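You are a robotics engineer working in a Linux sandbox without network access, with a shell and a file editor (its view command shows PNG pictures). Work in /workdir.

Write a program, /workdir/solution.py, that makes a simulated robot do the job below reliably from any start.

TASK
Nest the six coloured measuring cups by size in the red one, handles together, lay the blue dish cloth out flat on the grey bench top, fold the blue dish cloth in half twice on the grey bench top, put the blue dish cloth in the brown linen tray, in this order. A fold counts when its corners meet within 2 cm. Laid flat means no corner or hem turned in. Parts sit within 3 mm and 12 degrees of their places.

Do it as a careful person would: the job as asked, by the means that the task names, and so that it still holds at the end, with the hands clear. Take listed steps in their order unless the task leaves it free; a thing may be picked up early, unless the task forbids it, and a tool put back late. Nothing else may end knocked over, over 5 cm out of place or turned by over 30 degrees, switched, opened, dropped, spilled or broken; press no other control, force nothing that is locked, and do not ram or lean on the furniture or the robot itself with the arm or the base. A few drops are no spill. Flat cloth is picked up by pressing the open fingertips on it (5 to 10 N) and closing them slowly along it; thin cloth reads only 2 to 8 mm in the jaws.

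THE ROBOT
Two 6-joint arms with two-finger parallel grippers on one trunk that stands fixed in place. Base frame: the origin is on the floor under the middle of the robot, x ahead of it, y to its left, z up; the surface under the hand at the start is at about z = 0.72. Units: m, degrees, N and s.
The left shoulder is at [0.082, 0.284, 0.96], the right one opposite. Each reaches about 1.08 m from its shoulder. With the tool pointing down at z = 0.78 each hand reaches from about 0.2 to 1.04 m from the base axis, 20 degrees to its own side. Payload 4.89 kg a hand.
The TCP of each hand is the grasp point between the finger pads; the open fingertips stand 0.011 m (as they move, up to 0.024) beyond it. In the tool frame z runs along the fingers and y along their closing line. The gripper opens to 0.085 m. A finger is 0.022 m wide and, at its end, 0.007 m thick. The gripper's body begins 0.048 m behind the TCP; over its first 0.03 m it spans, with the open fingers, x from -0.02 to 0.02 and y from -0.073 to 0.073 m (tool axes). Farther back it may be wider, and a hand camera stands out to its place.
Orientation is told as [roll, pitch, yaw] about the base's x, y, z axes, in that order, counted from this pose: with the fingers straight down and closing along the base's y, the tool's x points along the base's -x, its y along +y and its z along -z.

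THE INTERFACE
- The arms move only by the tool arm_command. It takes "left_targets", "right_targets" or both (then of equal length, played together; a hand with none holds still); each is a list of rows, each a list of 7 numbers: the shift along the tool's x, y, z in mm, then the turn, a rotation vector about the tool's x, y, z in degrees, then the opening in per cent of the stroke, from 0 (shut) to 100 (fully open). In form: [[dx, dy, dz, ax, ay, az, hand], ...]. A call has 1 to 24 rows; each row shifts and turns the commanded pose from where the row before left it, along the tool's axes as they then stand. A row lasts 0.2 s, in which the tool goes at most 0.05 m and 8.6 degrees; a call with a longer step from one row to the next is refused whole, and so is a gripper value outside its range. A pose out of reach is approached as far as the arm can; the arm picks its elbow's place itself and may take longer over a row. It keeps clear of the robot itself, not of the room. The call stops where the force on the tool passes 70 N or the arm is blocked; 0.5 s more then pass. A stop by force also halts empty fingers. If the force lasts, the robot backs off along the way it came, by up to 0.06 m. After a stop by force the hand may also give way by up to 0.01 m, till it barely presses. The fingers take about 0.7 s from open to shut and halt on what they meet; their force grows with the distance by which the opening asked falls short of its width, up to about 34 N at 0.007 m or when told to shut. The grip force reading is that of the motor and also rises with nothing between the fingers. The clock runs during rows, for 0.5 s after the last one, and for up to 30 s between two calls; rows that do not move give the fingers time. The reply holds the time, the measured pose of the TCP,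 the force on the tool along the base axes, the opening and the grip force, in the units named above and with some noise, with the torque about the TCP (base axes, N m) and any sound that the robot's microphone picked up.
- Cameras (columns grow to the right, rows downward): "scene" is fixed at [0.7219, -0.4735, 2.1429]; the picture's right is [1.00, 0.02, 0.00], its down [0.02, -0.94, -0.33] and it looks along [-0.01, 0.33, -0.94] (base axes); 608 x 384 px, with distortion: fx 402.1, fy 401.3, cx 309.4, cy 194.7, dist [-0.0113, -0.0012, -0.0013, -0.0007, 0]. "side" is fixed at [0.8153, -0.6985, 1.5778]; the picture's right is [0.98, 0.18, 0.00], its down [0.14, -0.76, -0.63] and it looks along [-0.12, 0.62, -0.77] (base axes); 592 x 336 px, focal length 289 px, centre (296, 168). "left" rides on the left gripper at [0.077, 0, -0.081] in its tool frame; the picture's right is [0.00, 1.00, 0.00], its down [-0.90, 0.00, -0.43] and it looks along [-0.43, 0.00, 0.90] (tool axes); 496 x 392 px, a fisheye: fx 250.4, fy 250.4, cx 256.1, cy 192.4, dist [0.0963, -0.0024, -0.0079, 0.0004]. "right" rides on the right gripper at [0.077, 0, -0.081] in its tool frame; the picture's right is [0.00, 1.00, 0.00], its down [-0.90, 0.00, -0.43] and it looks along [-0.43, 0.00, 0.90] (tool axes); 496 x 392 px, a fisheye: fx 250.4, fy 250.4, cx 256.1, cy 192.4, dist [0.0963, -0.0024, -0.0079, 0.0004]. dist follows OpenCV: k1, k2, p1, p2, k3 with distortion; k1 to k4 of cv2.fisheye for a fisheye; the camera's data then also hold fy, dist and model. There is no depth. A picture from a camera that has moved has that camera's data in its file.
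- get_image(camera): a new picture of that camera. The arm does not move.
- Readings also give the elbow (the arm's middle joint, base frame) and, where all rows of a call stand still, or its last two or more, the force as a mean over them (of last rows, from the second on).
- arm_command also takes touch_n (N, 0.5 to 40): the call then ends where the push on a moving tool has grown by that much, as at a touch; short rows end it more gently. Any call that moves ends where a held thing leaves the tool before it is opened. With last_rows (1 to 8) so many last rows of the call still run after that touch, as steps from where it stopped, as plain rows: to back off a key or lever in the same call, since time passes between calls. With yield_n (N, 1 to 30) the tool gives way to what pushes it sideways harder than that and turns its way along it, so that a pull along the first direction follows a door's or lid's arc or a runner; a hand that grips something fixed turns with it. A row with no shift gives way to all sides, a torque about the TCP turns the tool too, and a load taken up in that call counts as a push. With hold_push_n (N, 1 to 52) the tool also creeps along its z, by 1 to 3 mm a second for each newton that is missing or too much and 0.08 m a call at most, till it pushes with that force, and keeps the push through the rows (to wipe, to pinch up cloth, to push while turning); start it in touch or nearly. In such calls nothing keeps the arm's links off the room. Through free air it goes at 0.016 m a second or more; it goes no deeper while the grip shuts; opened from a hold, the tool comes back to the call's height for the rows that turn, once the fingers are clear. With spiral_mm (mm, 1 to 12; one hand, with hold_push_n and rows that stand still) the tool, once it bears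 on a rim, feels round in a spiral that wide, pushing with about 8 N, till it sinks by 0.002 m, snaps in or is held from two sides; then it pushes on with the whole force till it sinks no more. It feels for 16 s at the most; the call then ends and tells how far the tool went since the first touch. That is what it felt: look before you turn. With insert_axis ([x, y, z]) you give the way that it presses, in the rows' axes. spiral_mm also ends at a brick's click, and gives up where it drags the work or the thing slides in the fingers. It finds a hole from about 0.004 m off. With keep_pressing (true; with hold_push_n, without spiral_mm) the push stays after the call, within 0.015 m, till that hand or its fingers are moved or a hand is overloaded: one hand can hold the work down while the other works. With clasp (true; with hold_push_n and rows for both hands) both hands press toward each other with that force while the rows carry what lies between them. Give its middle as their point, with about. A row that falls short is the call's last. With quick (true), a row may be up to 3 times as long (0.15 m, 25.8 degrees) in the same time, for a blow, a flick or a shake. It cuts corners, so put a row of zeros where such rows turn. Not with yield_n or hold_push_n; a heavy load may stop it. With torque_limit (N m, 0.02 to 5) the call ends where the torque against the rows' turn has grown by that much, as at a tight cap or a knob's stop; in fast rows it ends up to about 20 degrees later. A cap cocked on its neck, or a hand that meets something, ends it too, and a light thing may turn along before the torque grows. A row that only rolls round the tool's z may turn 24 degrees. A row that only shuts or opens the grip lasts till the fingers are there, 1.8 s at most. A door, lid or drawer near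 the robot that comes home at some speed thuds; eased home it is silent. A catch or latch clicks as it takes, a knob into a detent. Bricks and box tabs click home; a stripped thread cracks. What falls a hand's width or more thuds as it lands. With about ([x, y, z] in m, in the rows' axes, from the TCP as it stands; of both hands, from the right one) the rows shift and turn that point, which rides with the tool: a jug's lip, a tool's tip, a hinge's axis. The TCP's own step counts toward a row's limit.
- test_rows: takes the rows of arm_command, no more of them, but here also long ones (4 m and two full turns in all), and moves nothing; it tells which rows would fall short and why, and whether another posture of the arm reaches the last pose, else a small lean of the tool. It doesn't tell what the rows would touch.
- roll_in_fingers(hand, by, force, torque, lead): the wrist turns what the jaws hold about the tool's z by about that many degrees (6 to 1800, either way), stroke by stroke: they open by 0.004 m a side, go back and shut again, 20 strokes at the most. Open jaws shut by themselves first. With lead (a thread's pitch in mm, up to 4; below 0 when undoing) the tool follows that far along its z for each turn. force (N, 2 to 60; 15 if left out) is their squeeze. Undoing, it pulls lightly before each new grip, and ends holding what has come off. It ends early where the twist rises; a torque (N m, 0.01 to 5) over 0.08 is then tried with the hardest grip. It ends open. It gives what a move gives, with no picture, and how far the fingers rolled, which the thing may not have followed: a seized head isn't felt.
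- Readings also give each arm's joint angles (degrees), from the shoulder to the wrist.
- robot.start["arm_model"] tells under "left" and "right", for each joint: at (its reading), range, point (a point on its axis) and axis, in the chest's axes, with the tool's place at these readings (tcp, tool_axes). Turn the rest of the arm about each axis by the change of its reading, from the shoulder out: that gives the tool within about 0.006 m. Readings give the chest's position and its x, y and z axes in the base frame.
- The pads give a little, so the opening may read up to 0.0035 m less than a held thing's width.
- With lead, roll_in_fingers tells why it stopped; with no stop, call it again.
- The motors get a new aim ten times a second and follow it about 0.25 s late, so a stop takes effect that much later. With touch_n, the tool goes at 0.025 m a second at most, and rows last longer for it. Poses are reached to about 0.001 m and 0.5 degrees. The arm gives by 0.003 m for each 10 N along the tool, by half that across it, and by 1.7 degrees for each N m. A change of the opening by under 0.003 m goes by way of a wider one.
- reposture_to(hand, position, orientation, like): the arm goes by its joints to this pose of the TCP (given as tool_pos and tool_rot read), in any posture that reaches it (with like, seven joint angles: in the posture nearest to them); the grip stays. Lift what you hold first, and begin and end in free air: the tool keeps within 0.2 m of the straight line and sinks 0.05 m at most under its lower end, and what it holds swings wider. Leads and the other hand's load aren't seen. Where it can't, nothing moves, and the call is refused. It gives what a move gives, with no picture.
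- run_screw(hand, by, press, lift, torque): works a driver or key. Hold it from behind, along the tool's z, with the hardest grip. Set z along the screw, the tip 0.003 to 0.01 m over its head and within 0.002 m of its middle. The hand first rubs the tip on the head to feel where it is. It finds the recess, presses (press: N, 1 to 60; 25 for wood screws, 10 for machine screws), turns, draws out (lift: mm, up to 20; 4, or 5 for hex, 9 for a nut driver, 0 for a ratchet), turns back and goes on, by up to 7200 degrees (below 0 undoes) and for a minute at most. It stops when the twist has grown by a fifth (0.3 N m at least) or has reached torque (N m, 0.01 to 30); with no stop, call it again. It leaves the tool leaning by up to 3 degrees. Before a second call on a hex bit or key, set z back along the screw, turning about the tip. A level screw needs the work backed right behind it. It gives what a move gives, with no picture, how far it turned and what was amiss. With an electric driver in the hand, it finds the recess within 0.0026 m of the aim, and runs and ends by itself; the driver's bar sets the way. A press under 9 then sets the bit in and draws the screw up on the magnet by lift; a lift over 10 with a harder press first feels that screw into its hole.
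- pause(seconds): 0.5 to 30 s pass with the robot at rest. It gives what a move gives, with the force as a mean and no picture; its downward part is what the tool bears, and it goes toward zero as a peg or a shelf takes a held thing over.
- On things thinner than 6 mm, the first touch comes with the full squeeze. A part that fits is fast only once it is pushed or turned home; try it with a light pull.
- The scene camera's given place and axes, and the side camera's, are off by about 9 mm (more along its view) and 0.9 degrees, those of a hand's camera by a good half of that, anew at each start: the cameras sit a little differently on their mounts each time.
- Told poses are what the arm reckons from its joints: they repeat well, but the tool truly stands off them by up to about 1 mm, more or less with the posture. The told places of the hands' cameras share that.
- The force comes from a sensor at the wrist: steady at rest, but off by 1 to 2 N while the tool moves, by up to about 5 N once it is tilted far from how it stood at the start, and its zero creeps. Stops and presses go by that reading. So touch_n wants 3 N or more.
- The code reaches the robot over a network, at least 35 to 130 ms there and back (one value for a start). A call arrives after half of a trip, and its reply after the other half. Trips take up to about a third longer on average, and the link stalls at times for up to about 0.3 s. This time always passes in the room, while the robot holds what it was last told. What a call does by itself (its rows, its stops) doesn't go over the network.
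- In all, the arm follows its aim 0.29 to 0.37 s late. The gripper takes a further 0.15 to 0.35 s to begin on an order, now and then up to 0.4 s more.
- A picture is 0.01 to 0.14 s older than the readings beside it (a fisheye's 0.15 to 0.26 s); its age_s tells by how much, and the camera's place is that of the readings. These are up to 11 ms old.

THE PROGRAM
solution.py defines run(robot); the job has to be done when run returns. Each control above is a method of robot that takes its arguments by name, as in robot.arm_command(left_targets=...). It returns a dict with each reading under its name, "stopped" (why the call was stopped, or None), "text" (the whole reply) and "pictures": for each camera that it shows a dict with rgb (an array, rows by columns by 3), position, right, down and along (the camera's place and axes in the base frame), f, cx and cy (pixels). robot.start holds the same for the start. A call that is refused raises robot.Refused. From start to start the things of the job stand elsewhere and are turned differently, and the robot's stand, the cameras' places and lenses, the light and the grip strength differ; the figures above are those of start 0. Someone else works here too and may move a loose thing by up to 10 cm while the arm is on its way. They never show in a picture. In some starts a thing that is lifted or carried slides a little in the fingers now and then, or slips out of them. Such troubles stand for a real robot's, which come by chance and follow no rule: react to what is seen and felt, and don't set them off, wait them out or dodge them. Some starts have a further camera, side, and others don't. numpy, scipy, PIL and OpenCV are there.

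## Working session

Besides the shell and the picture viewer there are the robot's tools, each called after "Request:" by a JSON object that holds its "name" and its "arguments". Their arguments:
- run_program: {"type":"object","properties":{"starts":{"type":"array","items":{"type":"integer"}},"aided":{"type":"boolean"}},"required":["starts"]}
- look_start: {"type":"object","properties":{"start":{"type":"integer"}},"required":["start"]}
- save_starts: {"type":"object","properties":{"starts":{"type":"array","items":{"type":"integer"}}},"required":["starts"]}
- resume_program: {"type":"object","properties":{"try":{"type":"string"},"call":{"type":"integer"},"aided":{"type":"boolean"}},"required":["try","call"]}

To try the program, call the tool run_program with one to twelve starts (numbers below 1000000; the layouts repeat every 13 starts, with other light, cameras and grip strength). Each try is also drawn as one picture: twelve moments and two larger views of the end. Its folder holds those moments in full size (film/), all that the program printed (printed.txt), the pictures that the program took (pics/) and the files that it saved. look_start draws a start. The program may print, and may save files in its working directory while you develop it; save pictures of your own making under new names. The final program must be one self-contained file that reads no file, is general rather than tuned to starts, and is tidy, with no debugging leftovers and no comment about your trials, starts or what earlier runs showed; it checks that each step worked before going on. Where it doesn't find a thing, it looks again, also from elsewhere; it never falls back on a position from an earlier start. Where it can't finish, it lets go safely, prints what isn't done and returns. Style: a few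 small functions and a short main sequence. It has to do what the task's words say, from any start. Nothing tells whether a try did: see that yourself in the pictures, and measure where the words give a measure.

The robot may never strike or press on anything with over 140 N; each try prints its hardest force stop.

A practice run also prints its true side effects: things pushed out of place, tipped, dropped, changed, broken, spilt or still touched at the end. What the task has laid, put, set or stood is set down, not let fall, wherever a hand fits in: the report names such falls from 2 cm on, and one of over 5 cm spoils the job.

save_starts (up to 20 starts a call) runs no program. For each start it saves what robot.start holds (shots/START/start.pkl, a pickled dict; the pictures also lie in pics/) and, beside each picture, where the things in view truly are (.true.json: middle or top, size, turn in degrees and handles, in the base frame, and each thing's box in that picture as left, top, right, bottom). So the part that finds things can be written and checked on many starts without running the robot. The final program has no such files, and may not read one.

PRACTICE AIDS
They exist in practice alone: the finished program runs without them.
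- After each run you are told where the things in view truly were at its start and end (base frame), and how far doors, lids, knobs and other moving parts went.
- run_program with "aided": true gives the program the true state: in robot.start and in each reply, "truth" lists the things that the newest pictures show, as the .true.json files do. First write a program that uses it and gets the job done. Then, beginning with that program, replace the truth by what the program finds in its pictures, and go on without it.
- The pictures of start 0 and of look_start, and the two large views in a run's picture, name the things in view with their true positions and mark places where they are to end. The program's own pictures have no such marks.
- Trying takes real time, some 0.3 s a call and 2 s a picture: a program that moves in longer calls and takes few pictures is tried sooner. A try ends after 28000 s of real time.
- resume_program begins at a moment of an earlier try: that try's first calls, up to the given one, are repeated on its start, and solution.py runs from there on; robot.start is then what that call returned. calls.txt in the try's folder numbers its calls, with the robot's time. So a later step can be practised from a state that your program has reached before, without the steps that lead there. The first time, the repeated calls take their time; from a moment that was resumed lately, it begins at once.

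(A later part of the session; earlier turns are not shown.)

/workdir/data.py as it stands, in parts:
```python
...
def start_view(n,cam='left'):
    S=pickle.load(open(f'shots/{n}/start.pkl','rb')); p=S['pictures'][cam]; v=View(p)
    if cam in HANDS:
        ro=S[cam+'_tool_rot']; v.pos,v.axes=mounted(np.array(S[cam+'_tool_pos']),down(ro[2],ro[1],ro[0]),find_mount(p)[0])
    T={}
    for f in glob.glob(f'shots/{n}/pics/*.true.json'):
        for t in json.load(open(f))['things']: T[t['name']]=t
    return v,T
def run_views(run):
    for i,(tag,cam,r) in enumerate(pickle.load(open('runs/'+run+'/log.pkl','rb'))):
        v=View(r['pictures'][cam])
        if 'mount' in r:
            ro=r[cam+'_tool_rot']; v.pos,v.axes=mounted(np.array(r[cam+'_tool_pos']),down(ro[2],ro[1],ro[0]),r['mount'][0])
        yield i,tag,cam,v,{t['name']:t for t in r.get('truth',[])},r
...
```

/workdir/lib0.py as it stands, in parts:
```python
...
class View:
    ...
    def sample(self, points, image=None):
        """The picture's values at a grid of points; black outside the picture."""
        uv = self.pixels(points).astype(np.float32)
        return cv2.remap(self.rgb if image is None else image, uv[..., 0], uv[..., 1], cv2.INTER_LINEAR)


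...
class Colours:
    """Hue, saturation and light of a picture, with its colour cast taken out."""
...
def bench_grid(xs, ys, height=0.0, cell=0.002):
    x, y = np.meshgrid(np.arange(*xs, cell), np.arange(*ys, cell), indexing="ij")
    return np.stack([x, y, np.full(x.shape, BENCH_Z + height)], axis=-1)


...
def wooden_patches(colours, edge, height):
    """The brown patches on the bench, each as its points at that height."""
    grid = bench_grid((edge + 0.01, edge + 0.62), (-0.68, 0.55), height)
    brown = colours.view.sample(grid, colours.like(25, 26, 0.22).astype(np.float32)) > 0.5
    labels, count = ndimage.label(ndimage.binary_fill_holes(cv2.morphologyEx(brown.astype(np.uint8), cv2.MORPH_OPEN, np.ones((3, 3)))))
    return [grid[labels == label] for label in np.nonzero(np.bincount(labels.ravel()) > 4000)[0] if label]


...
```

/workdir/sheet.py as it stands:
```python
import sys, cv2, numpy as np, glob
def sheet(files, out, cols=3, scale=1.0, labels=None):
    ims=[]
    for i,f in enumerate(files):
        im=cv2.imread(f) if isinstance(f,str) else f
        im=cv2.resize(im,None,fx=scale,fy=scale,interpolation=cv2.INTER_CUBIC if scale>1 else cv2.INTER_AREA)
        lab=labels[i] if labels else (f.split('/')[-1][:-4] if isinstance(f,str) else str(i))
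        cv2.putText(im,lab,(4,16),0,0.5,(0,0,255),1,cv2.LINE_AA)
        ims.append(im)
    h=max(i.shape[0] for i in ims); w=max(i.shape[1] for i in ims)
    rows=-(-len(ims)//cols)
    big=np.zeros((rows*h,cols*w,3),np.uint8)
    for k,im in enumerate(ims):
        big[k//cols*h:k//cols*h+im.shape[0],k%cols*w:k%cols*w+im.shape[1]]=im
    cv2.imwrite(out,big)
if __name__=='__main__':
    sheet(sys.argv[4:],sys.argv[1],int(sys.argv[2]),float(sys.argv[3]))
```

```bash
cd /workdir; cat src/cup_see.py src/cup_do.py
```

```text
Kind = namedtuple("Kind", "radius hue spread vivid pale")   # least saturation: as a rule, and under glare
CUPS = {"red": Kind(0.043, 4, 15, 0.42, 0.22), "orange": Kind(0.039, 31, 15, 0.68, 0.48),
        "yellow": Kind(0.035, 59, 14, 0.58, 0.26), "green": Kind(0.031, 110, 34, 0.3, 0.15),
        "blue": Kind(0.027, 220, 28, 0.3, 0.18), "purple": Kind(0.023, 284, 36, 0.19, 0.11)}
CUP_HEIGHT, WALL, TAPER, NEST_STEP = 0.056, 0.003, 0.004, 0.004
HANDLE = np.array([0.098, 0.009, 0.003])               # reach from the cup's axis, half width, thickness
Cup = namedtuple("Cup", "name rim axes nested fit", defaults=(False, 0))   # axes: x along the handle, z out of the mouth
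ROUND = np.stack([heading(a) for a in np.arange(3.75, 360, 7.5)])


def ramp(x, width):
    return np.clip(x / width + 0.5, 0, 1)


class Colours:
    """Hue, saturation and light of a picture, with its colour cast taken out."""

    def __init__(self, view):
        self.view = view
        self.rgb = cv2.GaussianBlur(view.rgb.astype(np.float32), (0, 0), 0.7) + 6
        self.light = np.log(self.rgb).mean(axis=2)
        tint = np.log(self.rgb) - self.light[..., None]
        pale = (np.abs(tint).max(axis=2) < 0.2) & (self.light > np.median(self.light) - 0.5)
        red, green, blue = np.moveaxis(tint - (np.median(tint[pale], axis=0) if pale.any() else 0), 2, 0)
        chroma = red - (green + blue) / 2 + 0.866j * (green - blue)
        self.hue, self.vivid = np.angle(chroma, deg=True), np.abs(chroma)
        self.black = ramp(np.percentile(self.light, 80) - 0.6 - self.light, 0.2) * ramp(0.25 - self.vivid, 0.1)
        self.like = functools.cache(self.like)

    def like(self, hue, spread, vivid):
        return ramp(spread - np.abs(wrap(self.hue - hue)), spread / 2) * ramp(self.vivid - vivid, vivid / 2)

    def own(self, kind):
        return self.like(kind.hue, kind.spread, kind.vivid)

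    def tinge(self, kind):
        return self.like(kind.hue, kind.spread, kind.pale)


def cup_parts(cup):
    """Points that span the cup's body, and its handle."""
    ring = ROUND[::2] * CUPS[cup.name].radius
    foot = ring if cup.nested else ring - TAPER * ROUND[::2] - CUP_HEIGHT * UP
    tab = np.array([[x, y, z] for x in (ring[0, 0], HANDLE[0]) for y in (-HANDLE[1], HANDLE[1]) for z in (0, -HANDLE[2])])
    return [cup.rim + part @ cup.axes.T for part in (np.vstack([ring, foot]), tab)]


def silhouette(view, cup, shrink=1):
    """A picture with 1 on the cup's body and 2 on its handle."""
    canvas = np.zeros(np.array(view.rgb.shape[:2]) // shrink, np.uint8)
    for label, part in enumerate(cup_parts(cup), 1):
        cv2.fillConvexPoly(canvas, cv2.convexHull((view.pixels(part) * 8 / shrink).astype(np.int32)), label, shift=3)
    return canvas


def cup_outline(cup, eye):
    """The cup's edges as seen from the eye, in its own frame: points, ways along and into it, and which are the mouth's."""
    radius = CUPS[cup.name].radius
    eye = (eye - cup.rim) @ cup.axes
    cone = radius + TAPER * eye[2] / CUP_HEIGHT
    front, tangent = ROUND @ eye > cone, np.cross(UP, ROUND)
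    rim = (~front if eye[2] > 0 else front) & ((ROUND[:, 0] < 0) | (np.abs(ROUND[:, 1]) * radius > HANDLE[1] + 0.002))
    foot = (front if eye[2] > -CUP_HEIGHT else ~front) & (not cup.nested)
    edges = [(radius * way, along, -way, 0) for way, along in zip(ROUND[rim], tangent[rim])]
    edges += [((radius - TAPER) * way - CUP_HEIGHT * UP, along, -way * (eye[2] < -CUP_HEIGHT) + UP * (way @ eye > cone), 0)
              for way, along in zip(ROUND[foot], tangent[foot])]
    if eye[2] > 0:
        edges += [((radius - WALL) * way, along, way, 1) for way, along in zip(ROUND, tangent)]
    for side in (1, -1):
        if np.hypot(*eye[:2]) > 1.1 * abs(cone) and not cup.nested:
            way = heading(bearing(eye) + side * np.degrees(np.arccos(cone / np.hypot(*eye[:2]))))
            slant = TAPER * way + CUP_HEIGHT * UP
            edges += [(radius * way - t * slant, unit(slant), -way, 0) for t in np.linspace(0.15, 0.85, 5)]
        low = HANDLE[2] * ((side * eye[1] > HANDLE[1]) == (eye[2] > 0))
        edges += [([x, side * HANDLE[1], -low], [1, 0, 0], [0, -side, 0], 0)
                  for x in np.linspace(radius + 0.008, HANDLE[0] - 0.004, 7)]
        low = HANDLE[2] * ((eye[0] > HANDLE[0]) == (eye[2] > 0))
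        edges += [([HANDLE[0], side * y, -low], [0, 1, 0], [-1, 0, 0], 0) for y in (0.002, 0.005)]
    return [np.array(column, float) for column in zip(*edges)]


def moved(cup, x):
    return cup._replace(rim=cup.rim + x[:3], axes=Rot.from_rotvec(x[3:6]).as_matrix() @ cup.axes)


def find_edges(colours, kind, uv, normal, mouth, span):
    """How far along each normal the cup's edge shows, and how clear it is."""
    steps = np.arange(-span - 2, span + 2.1, 0.5)
    places = uv[:, None] + steps[:, None] * normal[:, None]
    line = np.stack([value_at(colours.rgb[..., c], places) for c in range(3)])
    slopes = 4 * np.gradient(line, axis=2)[..., 4:-4] / (line[..., :-8] + line[..., 8:]).mean(axis=0)
    own, tinge = value_at(colours.own(kind), places), value_at(colours.tinge(kind), places)
    outer = np.linalg.norm(slopes, axis=0) * tinge[:, :-8] * (1 - own[:, 8:]) * (1.4 - tinge[:, 8:])
    inner = np.maximum(-slopes.mean(axis=0), 0) * 1.7 * np.maximum(tinge[:, :-8], tinge[:, 8:])
    steps, clear = steps[4:-4], np.where(mouth[:, None] > 0, inner, outer) * (1 - value_at(colours.black, places)[:, 8:])
    peak = steps[np.argmax(np.sqrt(clear) * np.exp(-0.5 * (steps / span) ** 2), axis=1)]
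    near = np.abs(steps - peak[:, None]) <= 1.5
    plain = np.gradient(line, axis=2)[..., 4:-4]
    plain = np.where(mouth[:, None] > 0, -plain.mean(axis=0), np.linalg.norm(plain, axis=0) * (clear > 0.3 * clear.max(axis=1, keepdims=True, where=near, initial=0))) * near
    top = np.maximum(plain - 0.6 * plain.max(axis=1, keepdims=True), 1e-9 * near)
    return top @ steps / top.sum(axis=1), np.clip((clear * near).max(axis=1) / 0.06, 0, 1)


def lowest(cup):
    return min(part[:, 2].min() for part in cup_parts(cup._replace(nested=False)))


def refine_cup(colours, cup, spans=(8, 5, 3, 2), floor=None, upright=False, turning=True):
    """The cup's pose fitted to the edges near it; fit is the share of its outline that the picture bears out."""
    view = colours.view
    blind = cv2.dilate((colours.black > 0.5).astype(np.float32), np.ones((3, 3)))
    blind[[0, 1, -2, -1]] = blind[:, [0, 1, -2, -1]] = 1
    for span in spans:
        points, along, inward, mouth = cup_outline(cup, view.pos)
        uv, normal = edge_normals(view, cup.rim + points @ cup.axes.T, along @ cup.axes.T, inward @ cup.axes.T)
        off, clear = find_edges(colours, CUPS[cup.name], uv, normal, mouth, span)
        shown = value_at(blind, uv + normal * 2) + value_at(blind, uv) < 0.5

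        def misfit(x):
            trial = moved(cup, x)
            shift = np.sum((view.pixels(trial.rim + points @ trial.axes.T) - uv) * normal, axis=1)
            return (shift + x[6 + mouth.astype(int)] - off) * clear * shown

        expected, weights = np.zeros(8), np.array([30, 30, 30, 8, 8, 3 if turning else 1e4, 3, 3.0])
        if floor is not None:
            expected[2], weights[2] = floor + 0.006 - lowest(cup), 200
        if upright:
            expected[3:5], weights[3:5] = np.cross(cup.axes[:, 2], UP)[:2], 1e3
        x, left = solve(misfit, np.zeros(8), 0.25 * span, (expected, weights), rounds=3)
        cup = moved(cup, x)
    return cup._replace(fit=np.sum(clear * shown * (np.abs(left) < 0.9)) / max(shown.sum(), 30))


@functools.cache
def cup_postures():
    """The ways in which a cup may rest, as groups of axes: upright, leaning a little or far, lying, upside down."""
    ways = range(0, 360, 45)
    groups = [[(0, 0)], [(20, way) for way in ways], [(40, way) for way in ways], [(86, 77)], [(86, -77)],
              [(86, way) for way in (130, 180, 230)], [(180, 0)]]
    return [[turn(UP, yaw) @ turn(heading(way + 90), tilt) for yaw in range(0, 360, 15 if len(leans) > 1 else 5)
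             for tilt, way in leans] for leans in groups]


def cup_blobs(colours, name, floor):
    """Patches of a cup's colour that are about its size: each one's mask, thickest pixel and thickness."""
    view, kind = colours.view, CUPS[name]
    mask = cv2.morphologyEx((colours.own(kind) > 0.5).astype(np.uint8), cv2.MORPH_OPEN, np.ones((2, 2)))
    labels, _ = ndimage.label(cv2.dilate(mask, np.ones((3, 3))))
    for label in 1 + np.argsort(-np.bincount(labels[mask > 0])[1:])[:4]:
        blob = mask * (labels == label)
        near = view.on_plane(np.argwhere(blob).mean(axis=0)[::-1], floor + CUP_HEIGHT)
        size = kind.radius * view.focal[0] / np.linalg.norm(near - view.pos)
        if blob.sum() > 0.8 * size ** 2:
            pad = int(size) + 1
            grown = ndimage.binary_fill_holes(ndimage.distance_transform_edt(np.pad(blob, pad) == 0) < size / 2)
            closed = ndimage.distance_transform_edt(grown)[pad:-pad, pad:-pad]
            if 0.6 < closed.max() / size - 0.5 < 1.6:
                yield closed > size / 2, np.argwhere(closed > 0.93 * closed.max()).mean(axis=0)[::-1], size


def find_cup(colours, name, floor, nested=False):
    """Searches the whole picture for a cup; gives the best fit, or None."""
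    view, found = colours.view, []
    for blob, middle, size in cup_blobs(colours, name, floor):
        shrink = int(max(1, size // 10))
        rows, cols = np.array(blob.shape) // shrink * shrink
        seen, known, tinge = (a[:rows:shrink, :cols:shrink] for a in (blob, colours.black < 0.5, colours.tinge(CUPS[name])))

        def overlap(cup):
            parts = silhouette(view, cup, shrink)
            handle = tinge[(parts == 2) & known]
            return (np.count_nonzero(parts * seen) / np.count_nonzero((parts * known) | seen)
                    + 0.3 * (handle.sum() + 2) / (len(handle) + 5))

        def placed(axes):
            inside = CUP_HEIGHT / 2 * (1 - 0.8 * axes[2, 2]) * axes[:, 2]
            return Cup(name, view.on_plane(middle, floor + 0.006 - lowest(Cup(name, inside, axes))) + inside, axes, nested)

        spans = np.maximum(size * np.array([0.3, 0.2, 0.15, 0.1, 0.05, 0]), 2).round()
        for k, group in enumerate(cup_postures()[:1 if nested else None]):
            cup = refine_cup(colours, max(map(placed, group), key=overlap), spans, floor, upright=k == 0)
            found.append((cup.fit + overlap(cup) + 0.1 * cup.axes[2, 2] + 0.06 * (k == 0), cup))
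    return max(found, key=lambda entry: entry[0])[1] if found else None


def tilt_of(cup):
    return np.degrees(np.arccos(np.clip(cup.axes[2, 2], -1, 1)))


GRIP_DEPTH = 0.013                     # how far the fingertips reach down a cup's side
ABOVE_CUPS = 0.11                      # what is this high over the bench passes over all cups
SEARCH = [(-0.07, 0), (-0.16, 0.12), (-0.16, -0.16), (0.1, 0.12), (0.1, -0.16), (-0.1, -0.42)]


def rim_grip(cup, spin, lean):
    """The tool pose that holds a cup across its rim."""
    rot = cup.axes @ turn(UP, spin) @ turn([0, 1, 0], lean) @ DOWN
    return cup.rim + (GRIP_DEPTH - tip_reach(2 * CUPS[cup.name].radius)) * rot[:, 2], rot


def tipping_axis(cup):
    """The level axis about which a cup has fallen over."""
    return unit(np.cross(UP, cup.axes[:, 2]) if tilt_of(cup) < 140 else level(cup.axes[:, 0]))


def waist_grip(cup, side, lean):
    """The tool pose that holds a fallen cup by its waist, leaning toward its mouth."""
    across = tipping_axis(cup)
    along = turn(across, lean) @ -UP
    waist = cup.rim - CUP_HEIGHT / 2 * cup.axes[:, 2]
    return (waist + (0.009 - tip_reach(2 * CUPS[cup.name].radius)) * along,
            np.stack([np.cross(side * across, along), side * across, along], axis=1))


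def cup_gap(cup):
    return min(2 * CUPS[cup.name].radius + 0.014, STROKE)


def finger_points(pos, rot, gap):
    """Points on the outside of both fingers, from their tips back to the gripper's body."""
    tip = tip_reach(gap)
    shape = [(gap / 2, tip), (gap / 2 + 0.008, tip), (gap / 2 + 0.014, tip - 0.02), (gap / 2 + 0.03, tip - 0.05)]
    return pos + np.array([[x, side * y, z] for x in (-0.011, 0, 0.011) for side in (1, -1) for y, z in shape]) @ rot.T


def cup_distance(cups, points):
    """How far each point is from the nearest of these cups."""
    distances = []
    for cup in cups:
        x, y, z = ((points - cup.rim) @ cup.axes).T
        distances.append(np.max([np.hypot(x, y) - CUPS[cup.name].radius, z, -CUP_HEIGHT - z], axis=0))
        distances.append(np.max([np.abs(y) - HANDLE[1], x - HANDLE[0], -x, z, -HANDLE[2] - z], axis=0))
    return np.min(distances, axis=0)


def strain(pose, cup, neighbours):
    """Zero if the left hand reaches this grip on a cup and is clear of the bench and the other cups."""
    pos, rot = pose
    balls = pos + HAND_BALLS[2:, :3] @ rot.T
    room = np.r_[np.minimum(cup_distance(neighbours, balls), balls[:, 2] - lowest(cup)) - HAND_BALLS[2:, 3],
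                 cup_distance(neighbours, finger_points(pos, rot, cup_gap(cup)))]
    beyond = max(stretch("left", p, rot) for p in (pos, pos - 0.04 * rot[:, 2])) - FULL_STRETCH
    wound = abs(wrist_roll("left", pos, rot)) - FULL_ROLL + 6
    return 400 * max(0.012 - room.min(), 0) + 500 * max(beyond, 0) + 3 * max(wound, 0)


def choose_grip(cup, neighbours, nest):
    """The spin and lean of the rim grip that suits best, both here and over the nest."""
    def cost(grip):
        here, over = rim_grip(cup, *grip), cup._replace(rim=nest.rim + 0.05 * UP, axes=nest.axes)
        return (abs(grip[0]) / 40 + abs(grip[1]) / 15 + 2 * here[1][2, 2] ** 3
                + strain(here, cup, neighbours) + strain(rim_grip(over, *grip), over, neighbours))

    spins = [flip + spin for flip in (0, 180) for spin in (-35, -18, 0, 18, 35)]
    return min(itertools.product(spins, range(-30, 31, 6)), key=cost)


def bare_spots(colours, bench):
    """The places near the cups that lie farthest from any change of colour."""
    x, y = np.meshgrid(np.arange(bench.edge, bench.edge + 0.4, 0.004), np.arange(-0.3, 0.25, 0.004) + bench.cups[1])
    grid = np.stack([x, y, np.full(x.shape, BENCH_Z + 0.006)], axis=-1)
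    tint = colours.vivid[..., None] * np.stack([np.cos(np.radians(colours.hue)), np.sin(np.radians(colours.hue))], axis=-1)
    layers = colours.view.sample(grid, np.dstack([tint, 1 - colours.black]).astype(np.float32))
    change = cv2.morphologyEx(cv2.blur(layers, (3, 3)), cv2.MORPH_GRADIENT, np.ones((5, 5))).max(axis=2)
    room = ndimage.distance_transform_edt(np.pad((change < 0.15) & (layers[..., 2] > 0.5), 1))[1:-1, 1:-1][::5, ::5]
    return grid[::5, ::5][room >= min(11, 0.9 * room.max())]


class Nester:
    """Nests the cups with the left hand."""

    def __init__(self, rig, bench):
        self.rig, self.bench = rig, bench
        self.cups, self.nest, self.held = {}, ["red"], None     # held is a cup in the tool's frame

    def pose(self):
        return self.rig.pos("left"), self.rig.rot("left")

    def in_hand(self):
        pos, rot = self.pose()
        return self.held._replace(rim=pos + rot @ self.held.rim, axes=rot @ self.held.axes)

    def hold(self, cup):
        pos, rot = self.pose()
        self.held = cup._replace(rim=(cup.rim - pos) @ rot, axes=rot.T @ cup.axes)

    def holding(self):
        return abs(self.rig.width("left") - 2 * CUPS[self.held.name].radius + 0.002) < 0.005

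    def pose_for(self, rim, axes):
        """The tool pose that brings the held cup to this place."""
        rot = axes @ self.held.axes.T
        return rim - rot @ self.held.rim, rot

    def neighbours(self, name):
        return [cup for cup in self.cups.values() if cup.name != name]

    def colours(self, view):
        """A picture's colours; the cup in the hand is measured anew and then blanked out."""
        colours = Colours(view)
        if self.held:
            cup = refine_cup(colours, self.in_hand(), (16, 12, 8, 5, 3, 2))
            say('held', cup.fit, (cup.rim - self.in_hand().rim) * 1000, tilt_of(cup))
            if cup.fit > 0.4:
                self.hold(cup)
            colours.black[silhouette(view, self.in_hand()) > 0] = 1
        return colours

    def find(self, colours, name):
        """Notes a cup's pose if the picture shows it."""
        depth = self.nest.index(name) if name in self.nest else 0
        cup = find_cup(colours, name, BENCH_Z + NEST_STEP * (depth + bool(depth)), depth > 0)
        report(self.rig, colours, name, cup)
        if cup and cup.fit > 0.5:
            self.cups[name] = cup
            return cup

    def search(self, name):
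        """Looks over the bench from several places till the cup shows; notes the loose cups on the way."""
        for shift in SEARCH:
            colours = self.colours(self.rig.look("left", self.bench.cups + [*shift, 0], 0.42))
            wanted = [name] if self.held else [n for n in CUPS if n == name or n not in self.nest]
            if name in [n for n in wanted if self.find(colours, n)]:
                return self.cups[name]
        raise Stuck(f"the {name} cup is nowhere in sight")

    def inspect(self, name):
        """A cup's pose from a close look; with a cup in the hand the look goes past that one."""
        cup = self.cups.get(name)
        for _ in range(6):
            aim = cup or self.search(name)
            yaw = bearing(aim.axes[:, 0])
            target = aim.rim + 0.11 * heading(yaw + 90) * bool(self.held)
            cup = self.find(self.colours(self.rig.look("left", target, 0.22 + 0.04 * bool(self.held), yaw)), name)
            if cup and np.linalg.norm(cup.rim - aim.rim) < 0.03:
                return cup
        raise Stuck(f"the {name} cup can't be made out")

    def rise(self):
        """Takes the hand, and what it holds, up over all cups."""
        pos, rot = self.pose()
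        low = lowest(self.in_hand()) if self.held else pos[2] - 0.04
        up = pos + max(BENCH_Z + ABOVE_CUPS - low, 0) * UP
        self.rig.move({"left": [(pos + 0.3 * (up - pos), None, None), (up, leaned("left", up, rot), None)]}, step=0.025)

    def carry(self, rim, axes):
        """Takes the held cup across at its height, then down to this place; tells whether it is still held."""
        pos, rot = self.pose_for(rim, axes)
        over = level(pos) + max(pos[2], self.rig.pos("left")[2]) * UP
        self.rig.move({"left": [(over, leaned("left", over, rot), None), (pos, rot, None)] + STILL * 2}, step=0.035)
        return self.holding()

    def take(self, cup, grip):
        """Grips a cup after a last look at it and lifts it; tells whether the hand has it."""
        rig, (pos, rot) = self.rig, grip(cup)
        rig.go("left", pos - 0.09 * rot[:, 2], leaned("left", pos - 0.09 * rot[:, 2], rot), cup_gap(cup))
        for _ in range(3):
            rig.move({"left": [(pos - 0.035 * rot[:, 2] * (1 + (tilt_of(cup) > 50)), rot, None)] + STILL * 2})
            colours = Colours(rig.view("left"))
            cup = refine_cup(colours, cup, (12, 8, 5, 3, 2))
            report(rig, colours, cup.name, cup)
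            if cup.fit < 0.45:
                return False
            aimed, (pos, rot) = pos, grip(cup)
            if np.linalg.norm(pos - aimed) < 0.006:
                break
        rig.go("left", pos - 0.02 * rot[:, 2] * (1 + (tilt_of(cup) > 50)), rot)
        if rig.go("left", pos, step=0.005, touch_n=4) or np.linalg.norm(rig.pos("left") - pos) > 0.003:
            say('blocked', rig.now['stopped'], rig.pos('left') - pos)
            return False
        rig.go("left", gap=0.0)
        self.hold(cup)
        say('width', rig.width('left'), rig.force('left'))
        if self.holding():
            self.rise()
        return self.holding()

    def release(self):
        """Opens the fingers and draws them back, then up."""
        pos, rot = self.pose()
        gap = min(self.rig.width("left") + 0.016, STROKE)
        self.rig.move({"left": [(None, None, gap), *STILL, (pos - 0.04 * rot[:, 2], None, None)]}, step=0.02)
        self.held = None
        self.rise()
        self.rig.go("left", gap=STROKE)

    def stand_up(self, cup):
        """Sets a fallen cup down on a bare spot: a quarter turn more upright, or else where the hand can do that."""
        neighbours, quarter = self.neighbours(cup.name), min(tilt_of(cup), 94)
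        spots = bare_spots(Colours(self.rig.look("left", self.bench.cups - [0.06, 0, 0], 0.45)), self.bench)

        def cost(option):
            side, lean, righting = option
            after = cup._replace(axes=turn(tipping_axis(cup), -righting) @ cup.axes)
            pos, rot = waist_grip(cup, side, lean)
            balls = (pos - cup.rim + HAND_BALLS[:, :3] @ rot.T) @ cup.axes @ after.axes.T + cup.rim
            low = (balls[2:, 2] - HAND_BALLS[2:, 3]).min() - lowest(after)
            return strain((pos, rot), cup, neighbours) + 400 * max(0.012 - low, 0) + 3 * (righting == 0) + abs(lean - righting / 2) / 40

        side, lean, righting = min(itertools.product((1, -1), range(-30, 61, 5), (quarter, 0)), key=cost)
        say('stand', side, lean, righting, cost((side, lean, righting)), len(spots))
        if not self.take(cup, lambda seen: waist_grip(seen, side, lean)):
            return
        axes = turn(tipping_axis(cup), -righting) @ cup.axes
        places = [cup._replace(rim=spot + CUP_HEIGHT / 2 * level(turn(UP, yaw) @ axes[:, 2]), axes=turn(UP, yaw) @ axes)
                  for spot in spots[::1 + len(spots) // 40] for yaw in range(0, 360, 20)]
        places = [place._replace(rim=place.rim + (BENCH_Z + 0.006 - lowest(place)) * UP) for place in places]

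        def crowding(place):
            regrip = waist_grip(place, 1, 45) if tilt_of(place) > 50 else rim_grip(place, 0, 0)
            room = cup_distance(neighbours, np.vstack(cup_parts(place))).min()
            return (strain(self.pose_for(place.rim, place.axes), place, neighbours) + strain(regrip, place, neighbours)
                    + 100 * max(0.04 - room, 0))

        place = min(places, key=crowding)
        say('place', place.rim, bearing(place.axes[:, 0]), crowding(place))
        self.rig.go("left", self.rig.pos("left") + 0.04 * UP, leaned("left", self.rig.pos("left") + 0.04 * UP, self.pose()[1]))
        if self.carry(place.rim + 0.025 * UP, place.axes):
            s = self.rig.go("left", self.rig.pos("left") - 0.04 * UP, step=0.005, touch_n=3)
            say('set', s)
            self.cups[cup.name] = self.in_hand()

    def align(self):
        """Brings the held cup over the nest, handle over handle; gives the nest's top cup, or None if the cup is lost."""
        name = self.nest[-1]
        for _ in range(6):
            known = self.cups[name]
            if not self.carry(known.rim + (CUP_HEIGHT + 0.02) * UP, turn(UP, bearing(known.axes[:, 0]))):
                return None
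            colours = self.colours(self.rig.view("left"))
            top = refine_cup(colours, known, (10, 6, 4, 3, 2), upright=True, turning=False)
            report(self.rig, colours, name, top)
            if top.fit < 0.45 or np.linalg.norm(level(top.rim - known.rim)) > 0.005:
                self.rise()
                self.inspect(name)
            elif np.linalg.norm(level(top.rim - self.in_hand().rim)) < 0.005 and tilt_of(self.in_hand()) < 5:
                self.cups[name] = top
                return top

    def insert(self):
        """Lowers the held cup into the nest till the fingertips are just over it; tells whether it got there."""
        for _ in range(3):
            top = self.align()
            if top is None:
                return False
            pos, rot = self.pose_for(top.rim, top.axes)
            pos = pos + max(top.rim[2] + 0.002 - finger_points(pos, rot, self.rig.width("left"))[:, 2].min(), 0.006) * UP
            self.rig.go("left", level(pos) + (self.rig.pos("left")[2] - 0.012) * UP, rot)
            s = self.rig.go("left", pos, step=0.005, touch_n=4)
            say('insert', s, (self.rig.pos('left') - pos) * 1000, self.rig.force('left'))
            if self.rig.pos("left")[2] < pos[2] + 0.008:
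                return True
            self.rise()
        return False

    def seated(self, name):
        """Whether a close look shows the cup down in the nest, with its handle on the others."""
        top = self.cups[self.nest[-1]]
        expected = top._replace(name=name, rim=top.rim + NEST_STEP * UP, nested=True)
        colours = Colours(self.rig.look("left", expected.rim, 0.17, bearing(top.axes[:, 0])))
        cup = refine_cup(colours, expected, (6, 4, 3, 2))
        report(self.rig, colours, name, cup)
        say('seated', (cup.rim - expected.rim) * 1000, tilt_of(cup), wrap(bearing(cup.axes[:, 0]) - bearing(top.axes[:, 0])))
        if cup.fit > 0.45 and np.linalg.norm(cup.rim - expected.rim) < 0.006 and cup.axes[:, 0] @ top.axes[:, 0] > 0.99:
            self.cups[name] = cup._replace(axes=top.axes)
            return True
        return False

    def add(self, name):
        """Puts a cup into the nest, however often it has to be picked up for that."""
        for _ in range(8):
            cup, lowered = self.inspect(name), False
            if tilt_of(cup) > 50:
                self.stand_up(cup)
            else:
                grip = choose_grip(cup, self.neighbours(name), self.cups[self.nest[-1]])
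                say('grip', name, grip)
                lowered = self.take(cup, lambda seen: rim_grip(seen, *grip)) and self.insert()
            say('TRY', name, lowered, self.rig.now['time_s'], self.rig.width('left'))
            self.release()
            if lowered and self.seated(name):
                return self.nest.append(name)
        raise Stuck(f"the {name} cup isn't nested")


def nest_cups(rig, bench):
    nester = Nester(rig, bench)
    nester.inspect("red")
    for name in list(CUPS)[1:]:
        nester.add(name)
    return nester.cups["red"]
```

```bash
cd /workdir; ls shots runs; python - <<'E'
import json,glob
for t in json.load(open(glob.glob('shots/0/pics/*scene*.true.json')[0]))['things']: 
    if 'cup' not in t['name'] or 'red' in t['name']: print(t)
E
cat tops.py row.py zoom.py
```

```text
runs:
002_start0
003_start0
004_start1
004_start8
004_start9
005_start0
005_start1
005_start11
005_start12
005_start2
005_start3
005_start6
005_start7
005_start8
005_start9
006_start7
007_start1
007_start10
007_start11
007_start12
007_start5
007_start6
007_start7
007_start8
008_start1
008_start10
008_start11
008_start12
008_start5
008_start6
008_start7
008_start8
009_start8
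010_start8
011_start8
012_start8
013_start8
014_start8
015_start8
016_start8
017_start8
018_start8
019_start15
019_start21
020_start17
020_start25
021_start26
021_start27
021_start29
021_start31
021_start32
021_start33
021_start35
021_start36
021_start37
021_start41
021_start47
021_start53
022_start26

shots:
0
1
10
11
12
13
14
15
16
17
18
19
2
3
4
5
6
7
8
9
{'name': 'blue dish cloth', 'centre': [0.705, -0.099, 0.743], 'corners': [[0.627, -0.202, 0.737], [0.799, -0.118, 0.721], [0.766, 0.028, 0.721], [0.627, -0.169, 0.737]], 'top_z': 0.794, 'own_corners': [[0.649, -0.088, 0.721], [0.642, -0.199, 0.721], [0.696, -0.16, 0.721], [0.766, 0.028, 0.721]], 'lies_open': 0.22, 'box': [285, 200, 335, 261]}
{'name': 'grey bench top', 'top': [0.889, -0.04, 0.72], 'size': [1.21, 0.69], 'yaw': -90.0}
{'name': 'linen tray', 'top': [0.818, -0.374, 0.725], 'size': [0.21, 0.21], 'yaw': -75.0}
{'name': 'drying board', 'centre': [0.744, 0.295, 0.726], 'size': [0.25, 0.335, 0.012], 'yaw': -90.0, 'tilt': 0, 'foot_top_z': [0.72, 0.732], 'box': [277, 107, 364, 166]}
{'name': 'red nesting cup', 'centre': [0.775, 0.245, 0.76], 'size': [0.141, 0.086, 0.056], 'yaw': 90.0, 'tilt': 0, 'foot_top_z': [0.732, 0.788], 'box': [318, 124, 341, 162]}
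{'name': 'brown linen tray', 'centre': [0.818, -0.374, 0.735], 'size': [0.22, 0.22, 0.03], 'yaw': -75.0, 'tilt': 0, 'foot_top_z': [0.72, 0.75], 'box': [302, 271, 381, 352]}
import sys,glob,cv2,numpy as np
# tops.py OUT SCALE pattern rundirs : one row per run
out,scale,pat=sys.argv[1],float(sys.argv[2]),sys.argv[3]
rows=[]
for d in sys.argv[4:]:
    fs=sorted(f for p in pat.split(',') for f in glob.glob(d+'/top_*_'+p+'.png')); r=[]
    for f in fs:
        im=cv2.resize(cv2.imread(f),(int(281*scale),)*2,interpolation=cv2.INTER_AREA)
        cv2.putText(im,d.split('start')[-1]+' '+f.split('top_')[-1][:-4],(2,12),0,0.42,(0,0,255),1); r.append(im)
    if r: rows.append(np.hstack(r))
W=1900; lines=[]
for r in rows:
    for k in range(0,r.shape[1],W//r.shape[0]*r.shape[0]):
        part=r[:,k:k+W//r.shape[0]*r.shape[0]]
        if lines and lines[-1].shape[1]+part.shape[1]+8<=W and k==0: lines[-1]=np.hstack([lines[-1],np.full((part.shape[0],8,3),255,np.uint8),part])
        else: lines.append(part)
w=max(l.shape[1] for l in lines)
cv2.imwrite(out,np.vstack([np.pad(l,((0,2),(0,w-l.shape[1]),(0,0))) for l in lines]))
"""row.py SCALE run idx... : logged pictures side by side -> view/a.png"""
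import sys,pickle,cv2,numpy as np
from sheet import sheet
L=pickle.load(open('runs/'+sys.argv[2]+'/log.pkl','rb')); ims=[];labs=[]
for i in map(int,sys.argv[3:]):
    tag,cam,r=L[i]; im=r['pictures'][cam]['rgb'][:,:,::-1].astype(np.float32)
    if cam=='side': im=cv2.resize(im[20:270,90:406],(496,392),interpolation=cv2.INTER_CUBIC)
    ims.append(np.clip(im*min(2,235/np.percentile(im,99)),0,255).astype(np.uint8)); labs.append(f'#{i} {tag} {cam}')
s=float(sys.argv[1]); sheet(ims,'view/a.png',min(len(ims),int(1950/(496*s))),s,labs)
"""zoom.py OUT COLS SCALE run:idx[:x,y,reach] ... rectified pictures of logged views"""
import sys,pickle
from lib0 import *
from sheet import sheet
def logged(run,idx):
    tag,cam,r=pickle.load(open('runs/'+run+'/log.pkl','rb'))[idx]
    v=View(r['pictures'][cam])
    if 'mount' in r:
        ro=r[cam+'_tool_rot']; v.pos,v.axes=mounted(np.array(r[cam+'_tool_pos']),down(ro[2],ro[1],ro[0]),r['mount'][0])
    return v,r
if __name__=='__main__':
    ims=[];labs=[]
    for a in sys.argv[4:]:
        p=a.split(':'); v,r=logged(p[0],int(p[1]))
        c=[t for t in r.get('truth',[]) if t['name']=='blue dish cloth']
        x,y,R=map(float,p[2].split(',')) if len(p)>2 else (*c[0]['centre'][:2],0.21)
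        g=np.stack(np.meshgrid(np.arange(x-R,x+R,R/210),np.arange(y-R,y+R,R/210),indexing='ij'),-1)
        im=v.sample(np.dstack([g,np.full(g.shape[:2],0.721)]))[:,:,::-1].copy()
        for k in (c[0]['own_corners'] if c else []): cv2.circle(im,(int((k[1]-y+R)*210/R),int((k[0]-x+R)*210/R)),3,(0,0,255),1)
        ims.append(im);labs.append(a)
    sheet(ims,sys.argv[1],int(sys.argv[2]),float(sys.argv[3]),labs)
```

```bash
cd /workdir; python tops.py view/a.png 1.3 '*' runs/008_start{1,5,6,7}; python tops.py view/b.png 1.3 '*' runs/008_start{8,10,11,12}
```

```text
(no output)
```

View /workdir/view/a.png

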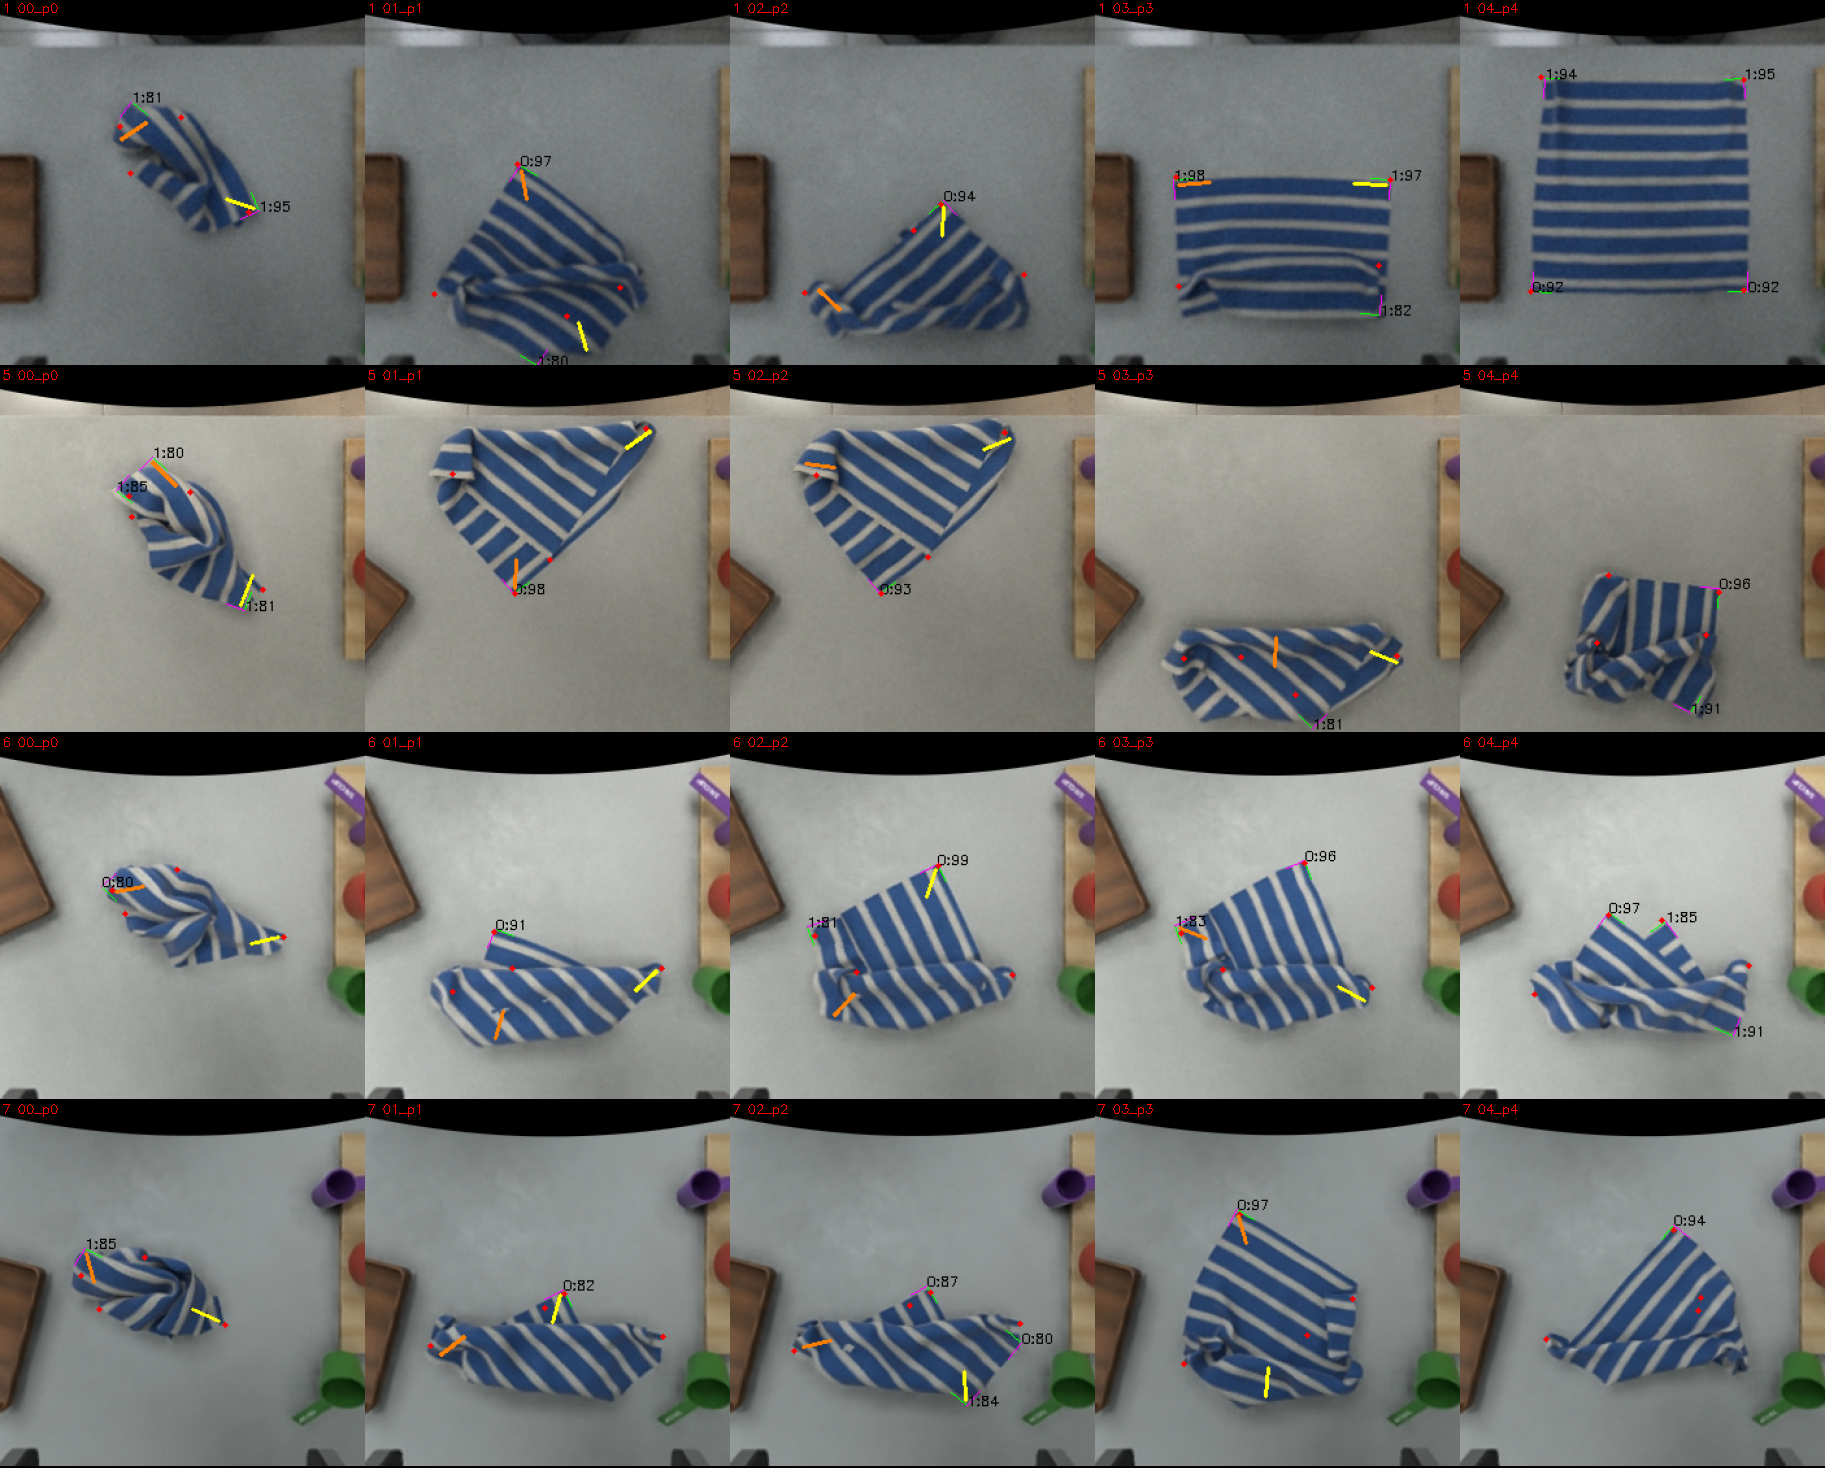

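View /workdir/view/b.png

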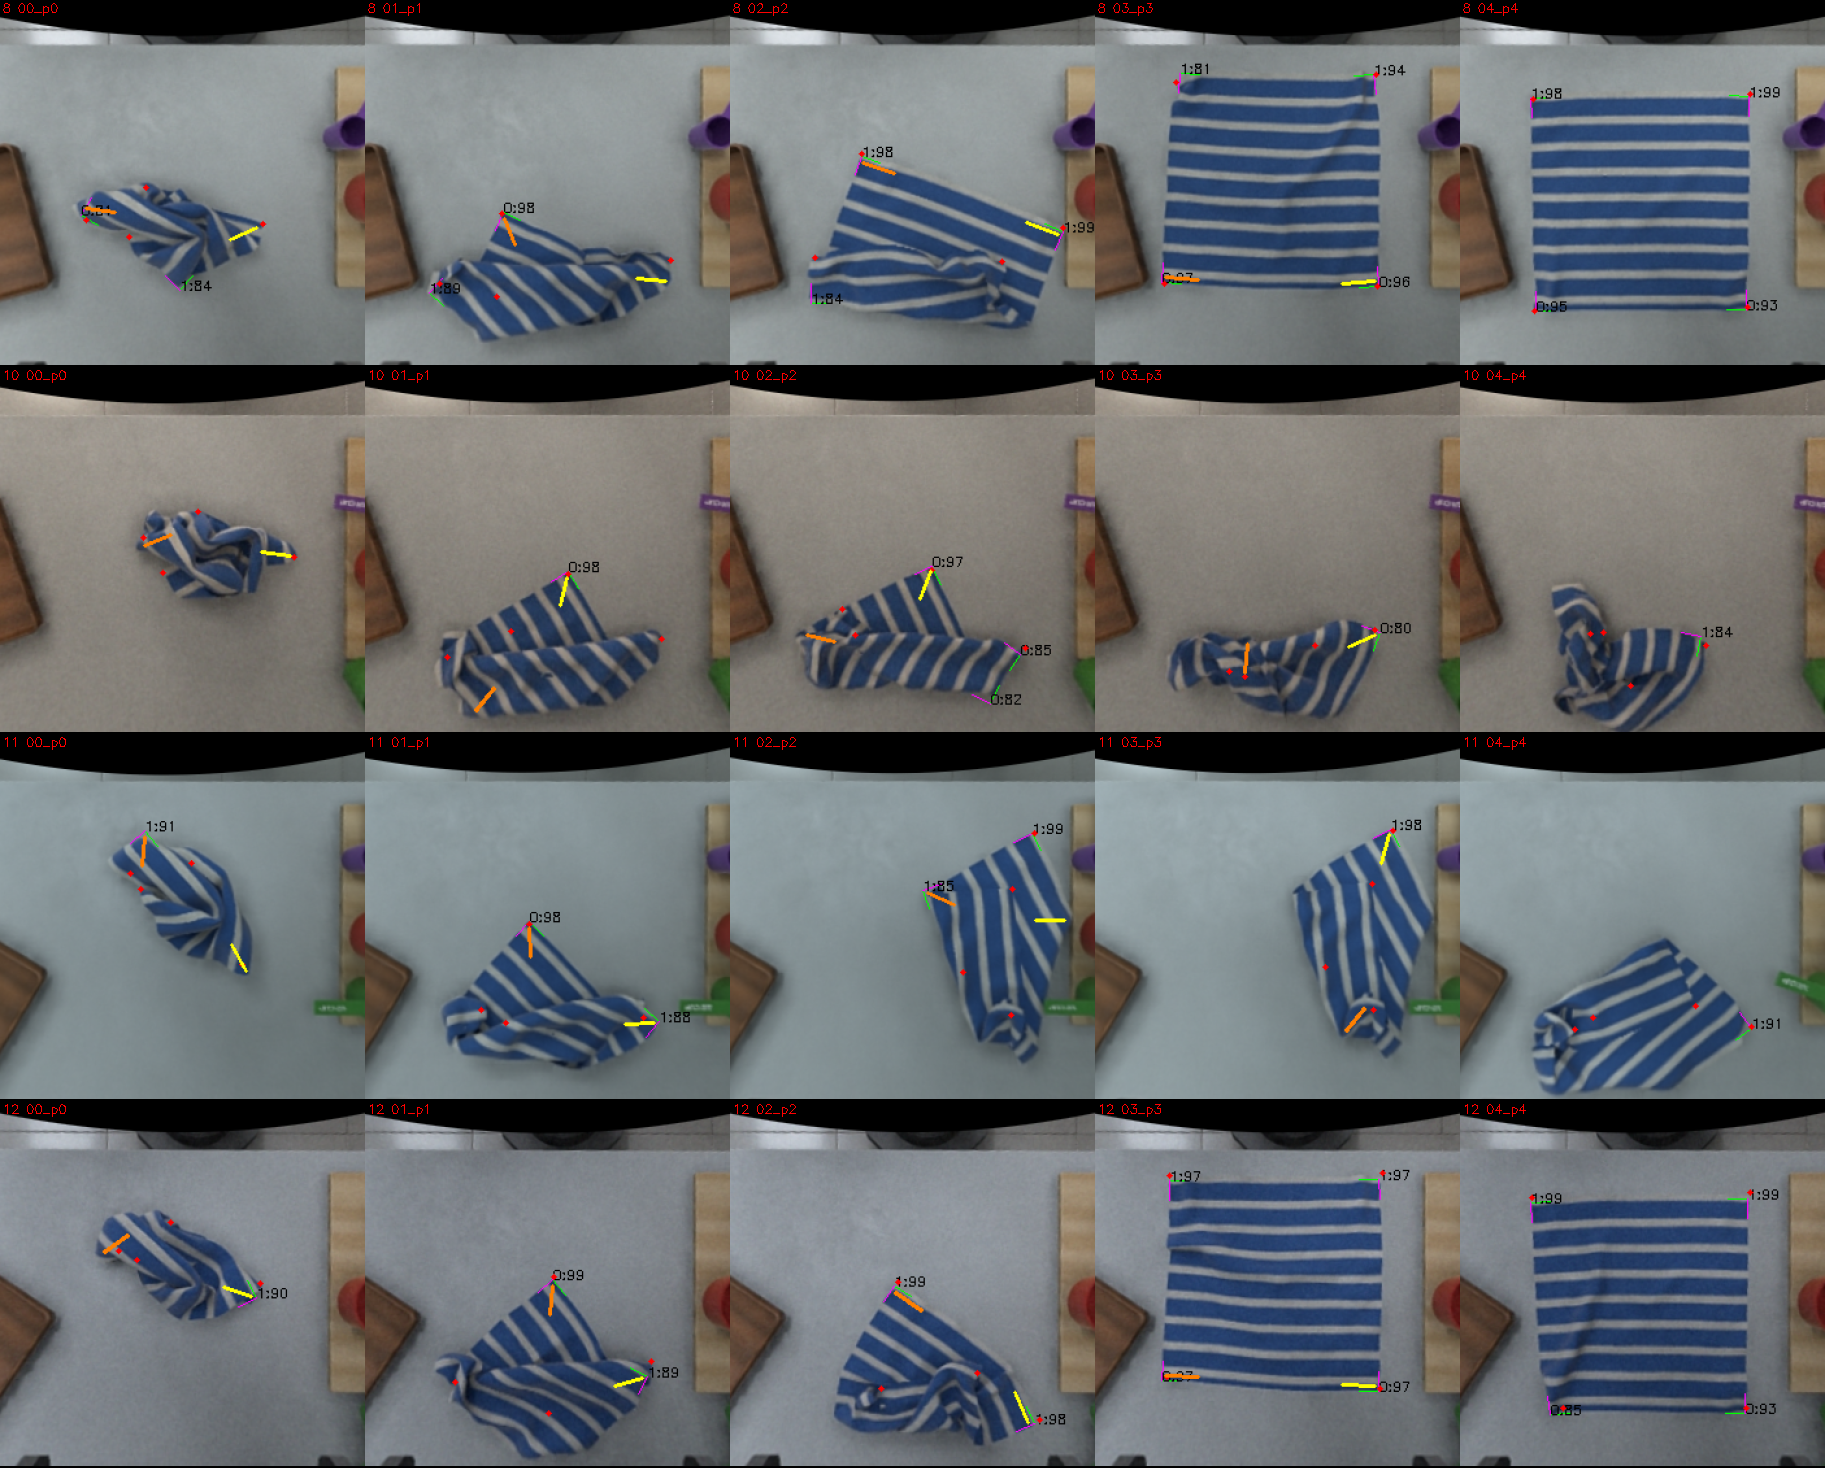

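```bash
cd /workdir
cat > t8.py <<'E'
from data import *
import sys,os
from sheet import sheet
ims=[];labs=[]
for run in ['008_start11','008_start6','008_start7','008_start1']:
    k=int(run.split('start')[1]); _,T0=start_view(k); e0=T0['grey bench top']['top'][0]-0.345
    i,tag,cam,v,T,r=next(run_views(run)); C=Colours(v)
    g=bench_grid((e0+0.01,e0+0.62),(-0.68,0.55)); im=v.sample(g)[:,:,::-1].copy()
    for p in wooden_patches(C,e0,0):
        ij=((p[:,:2]-g[0,0,:2])/0.002).round().astype(int); im[ij[:,0],ij[:,1],0]=255
    ims.append(im);labs.append(run)
sheet(ims,'view/a.png',2,1,labs)
E
python t8.py
```

```text
(no output)
```

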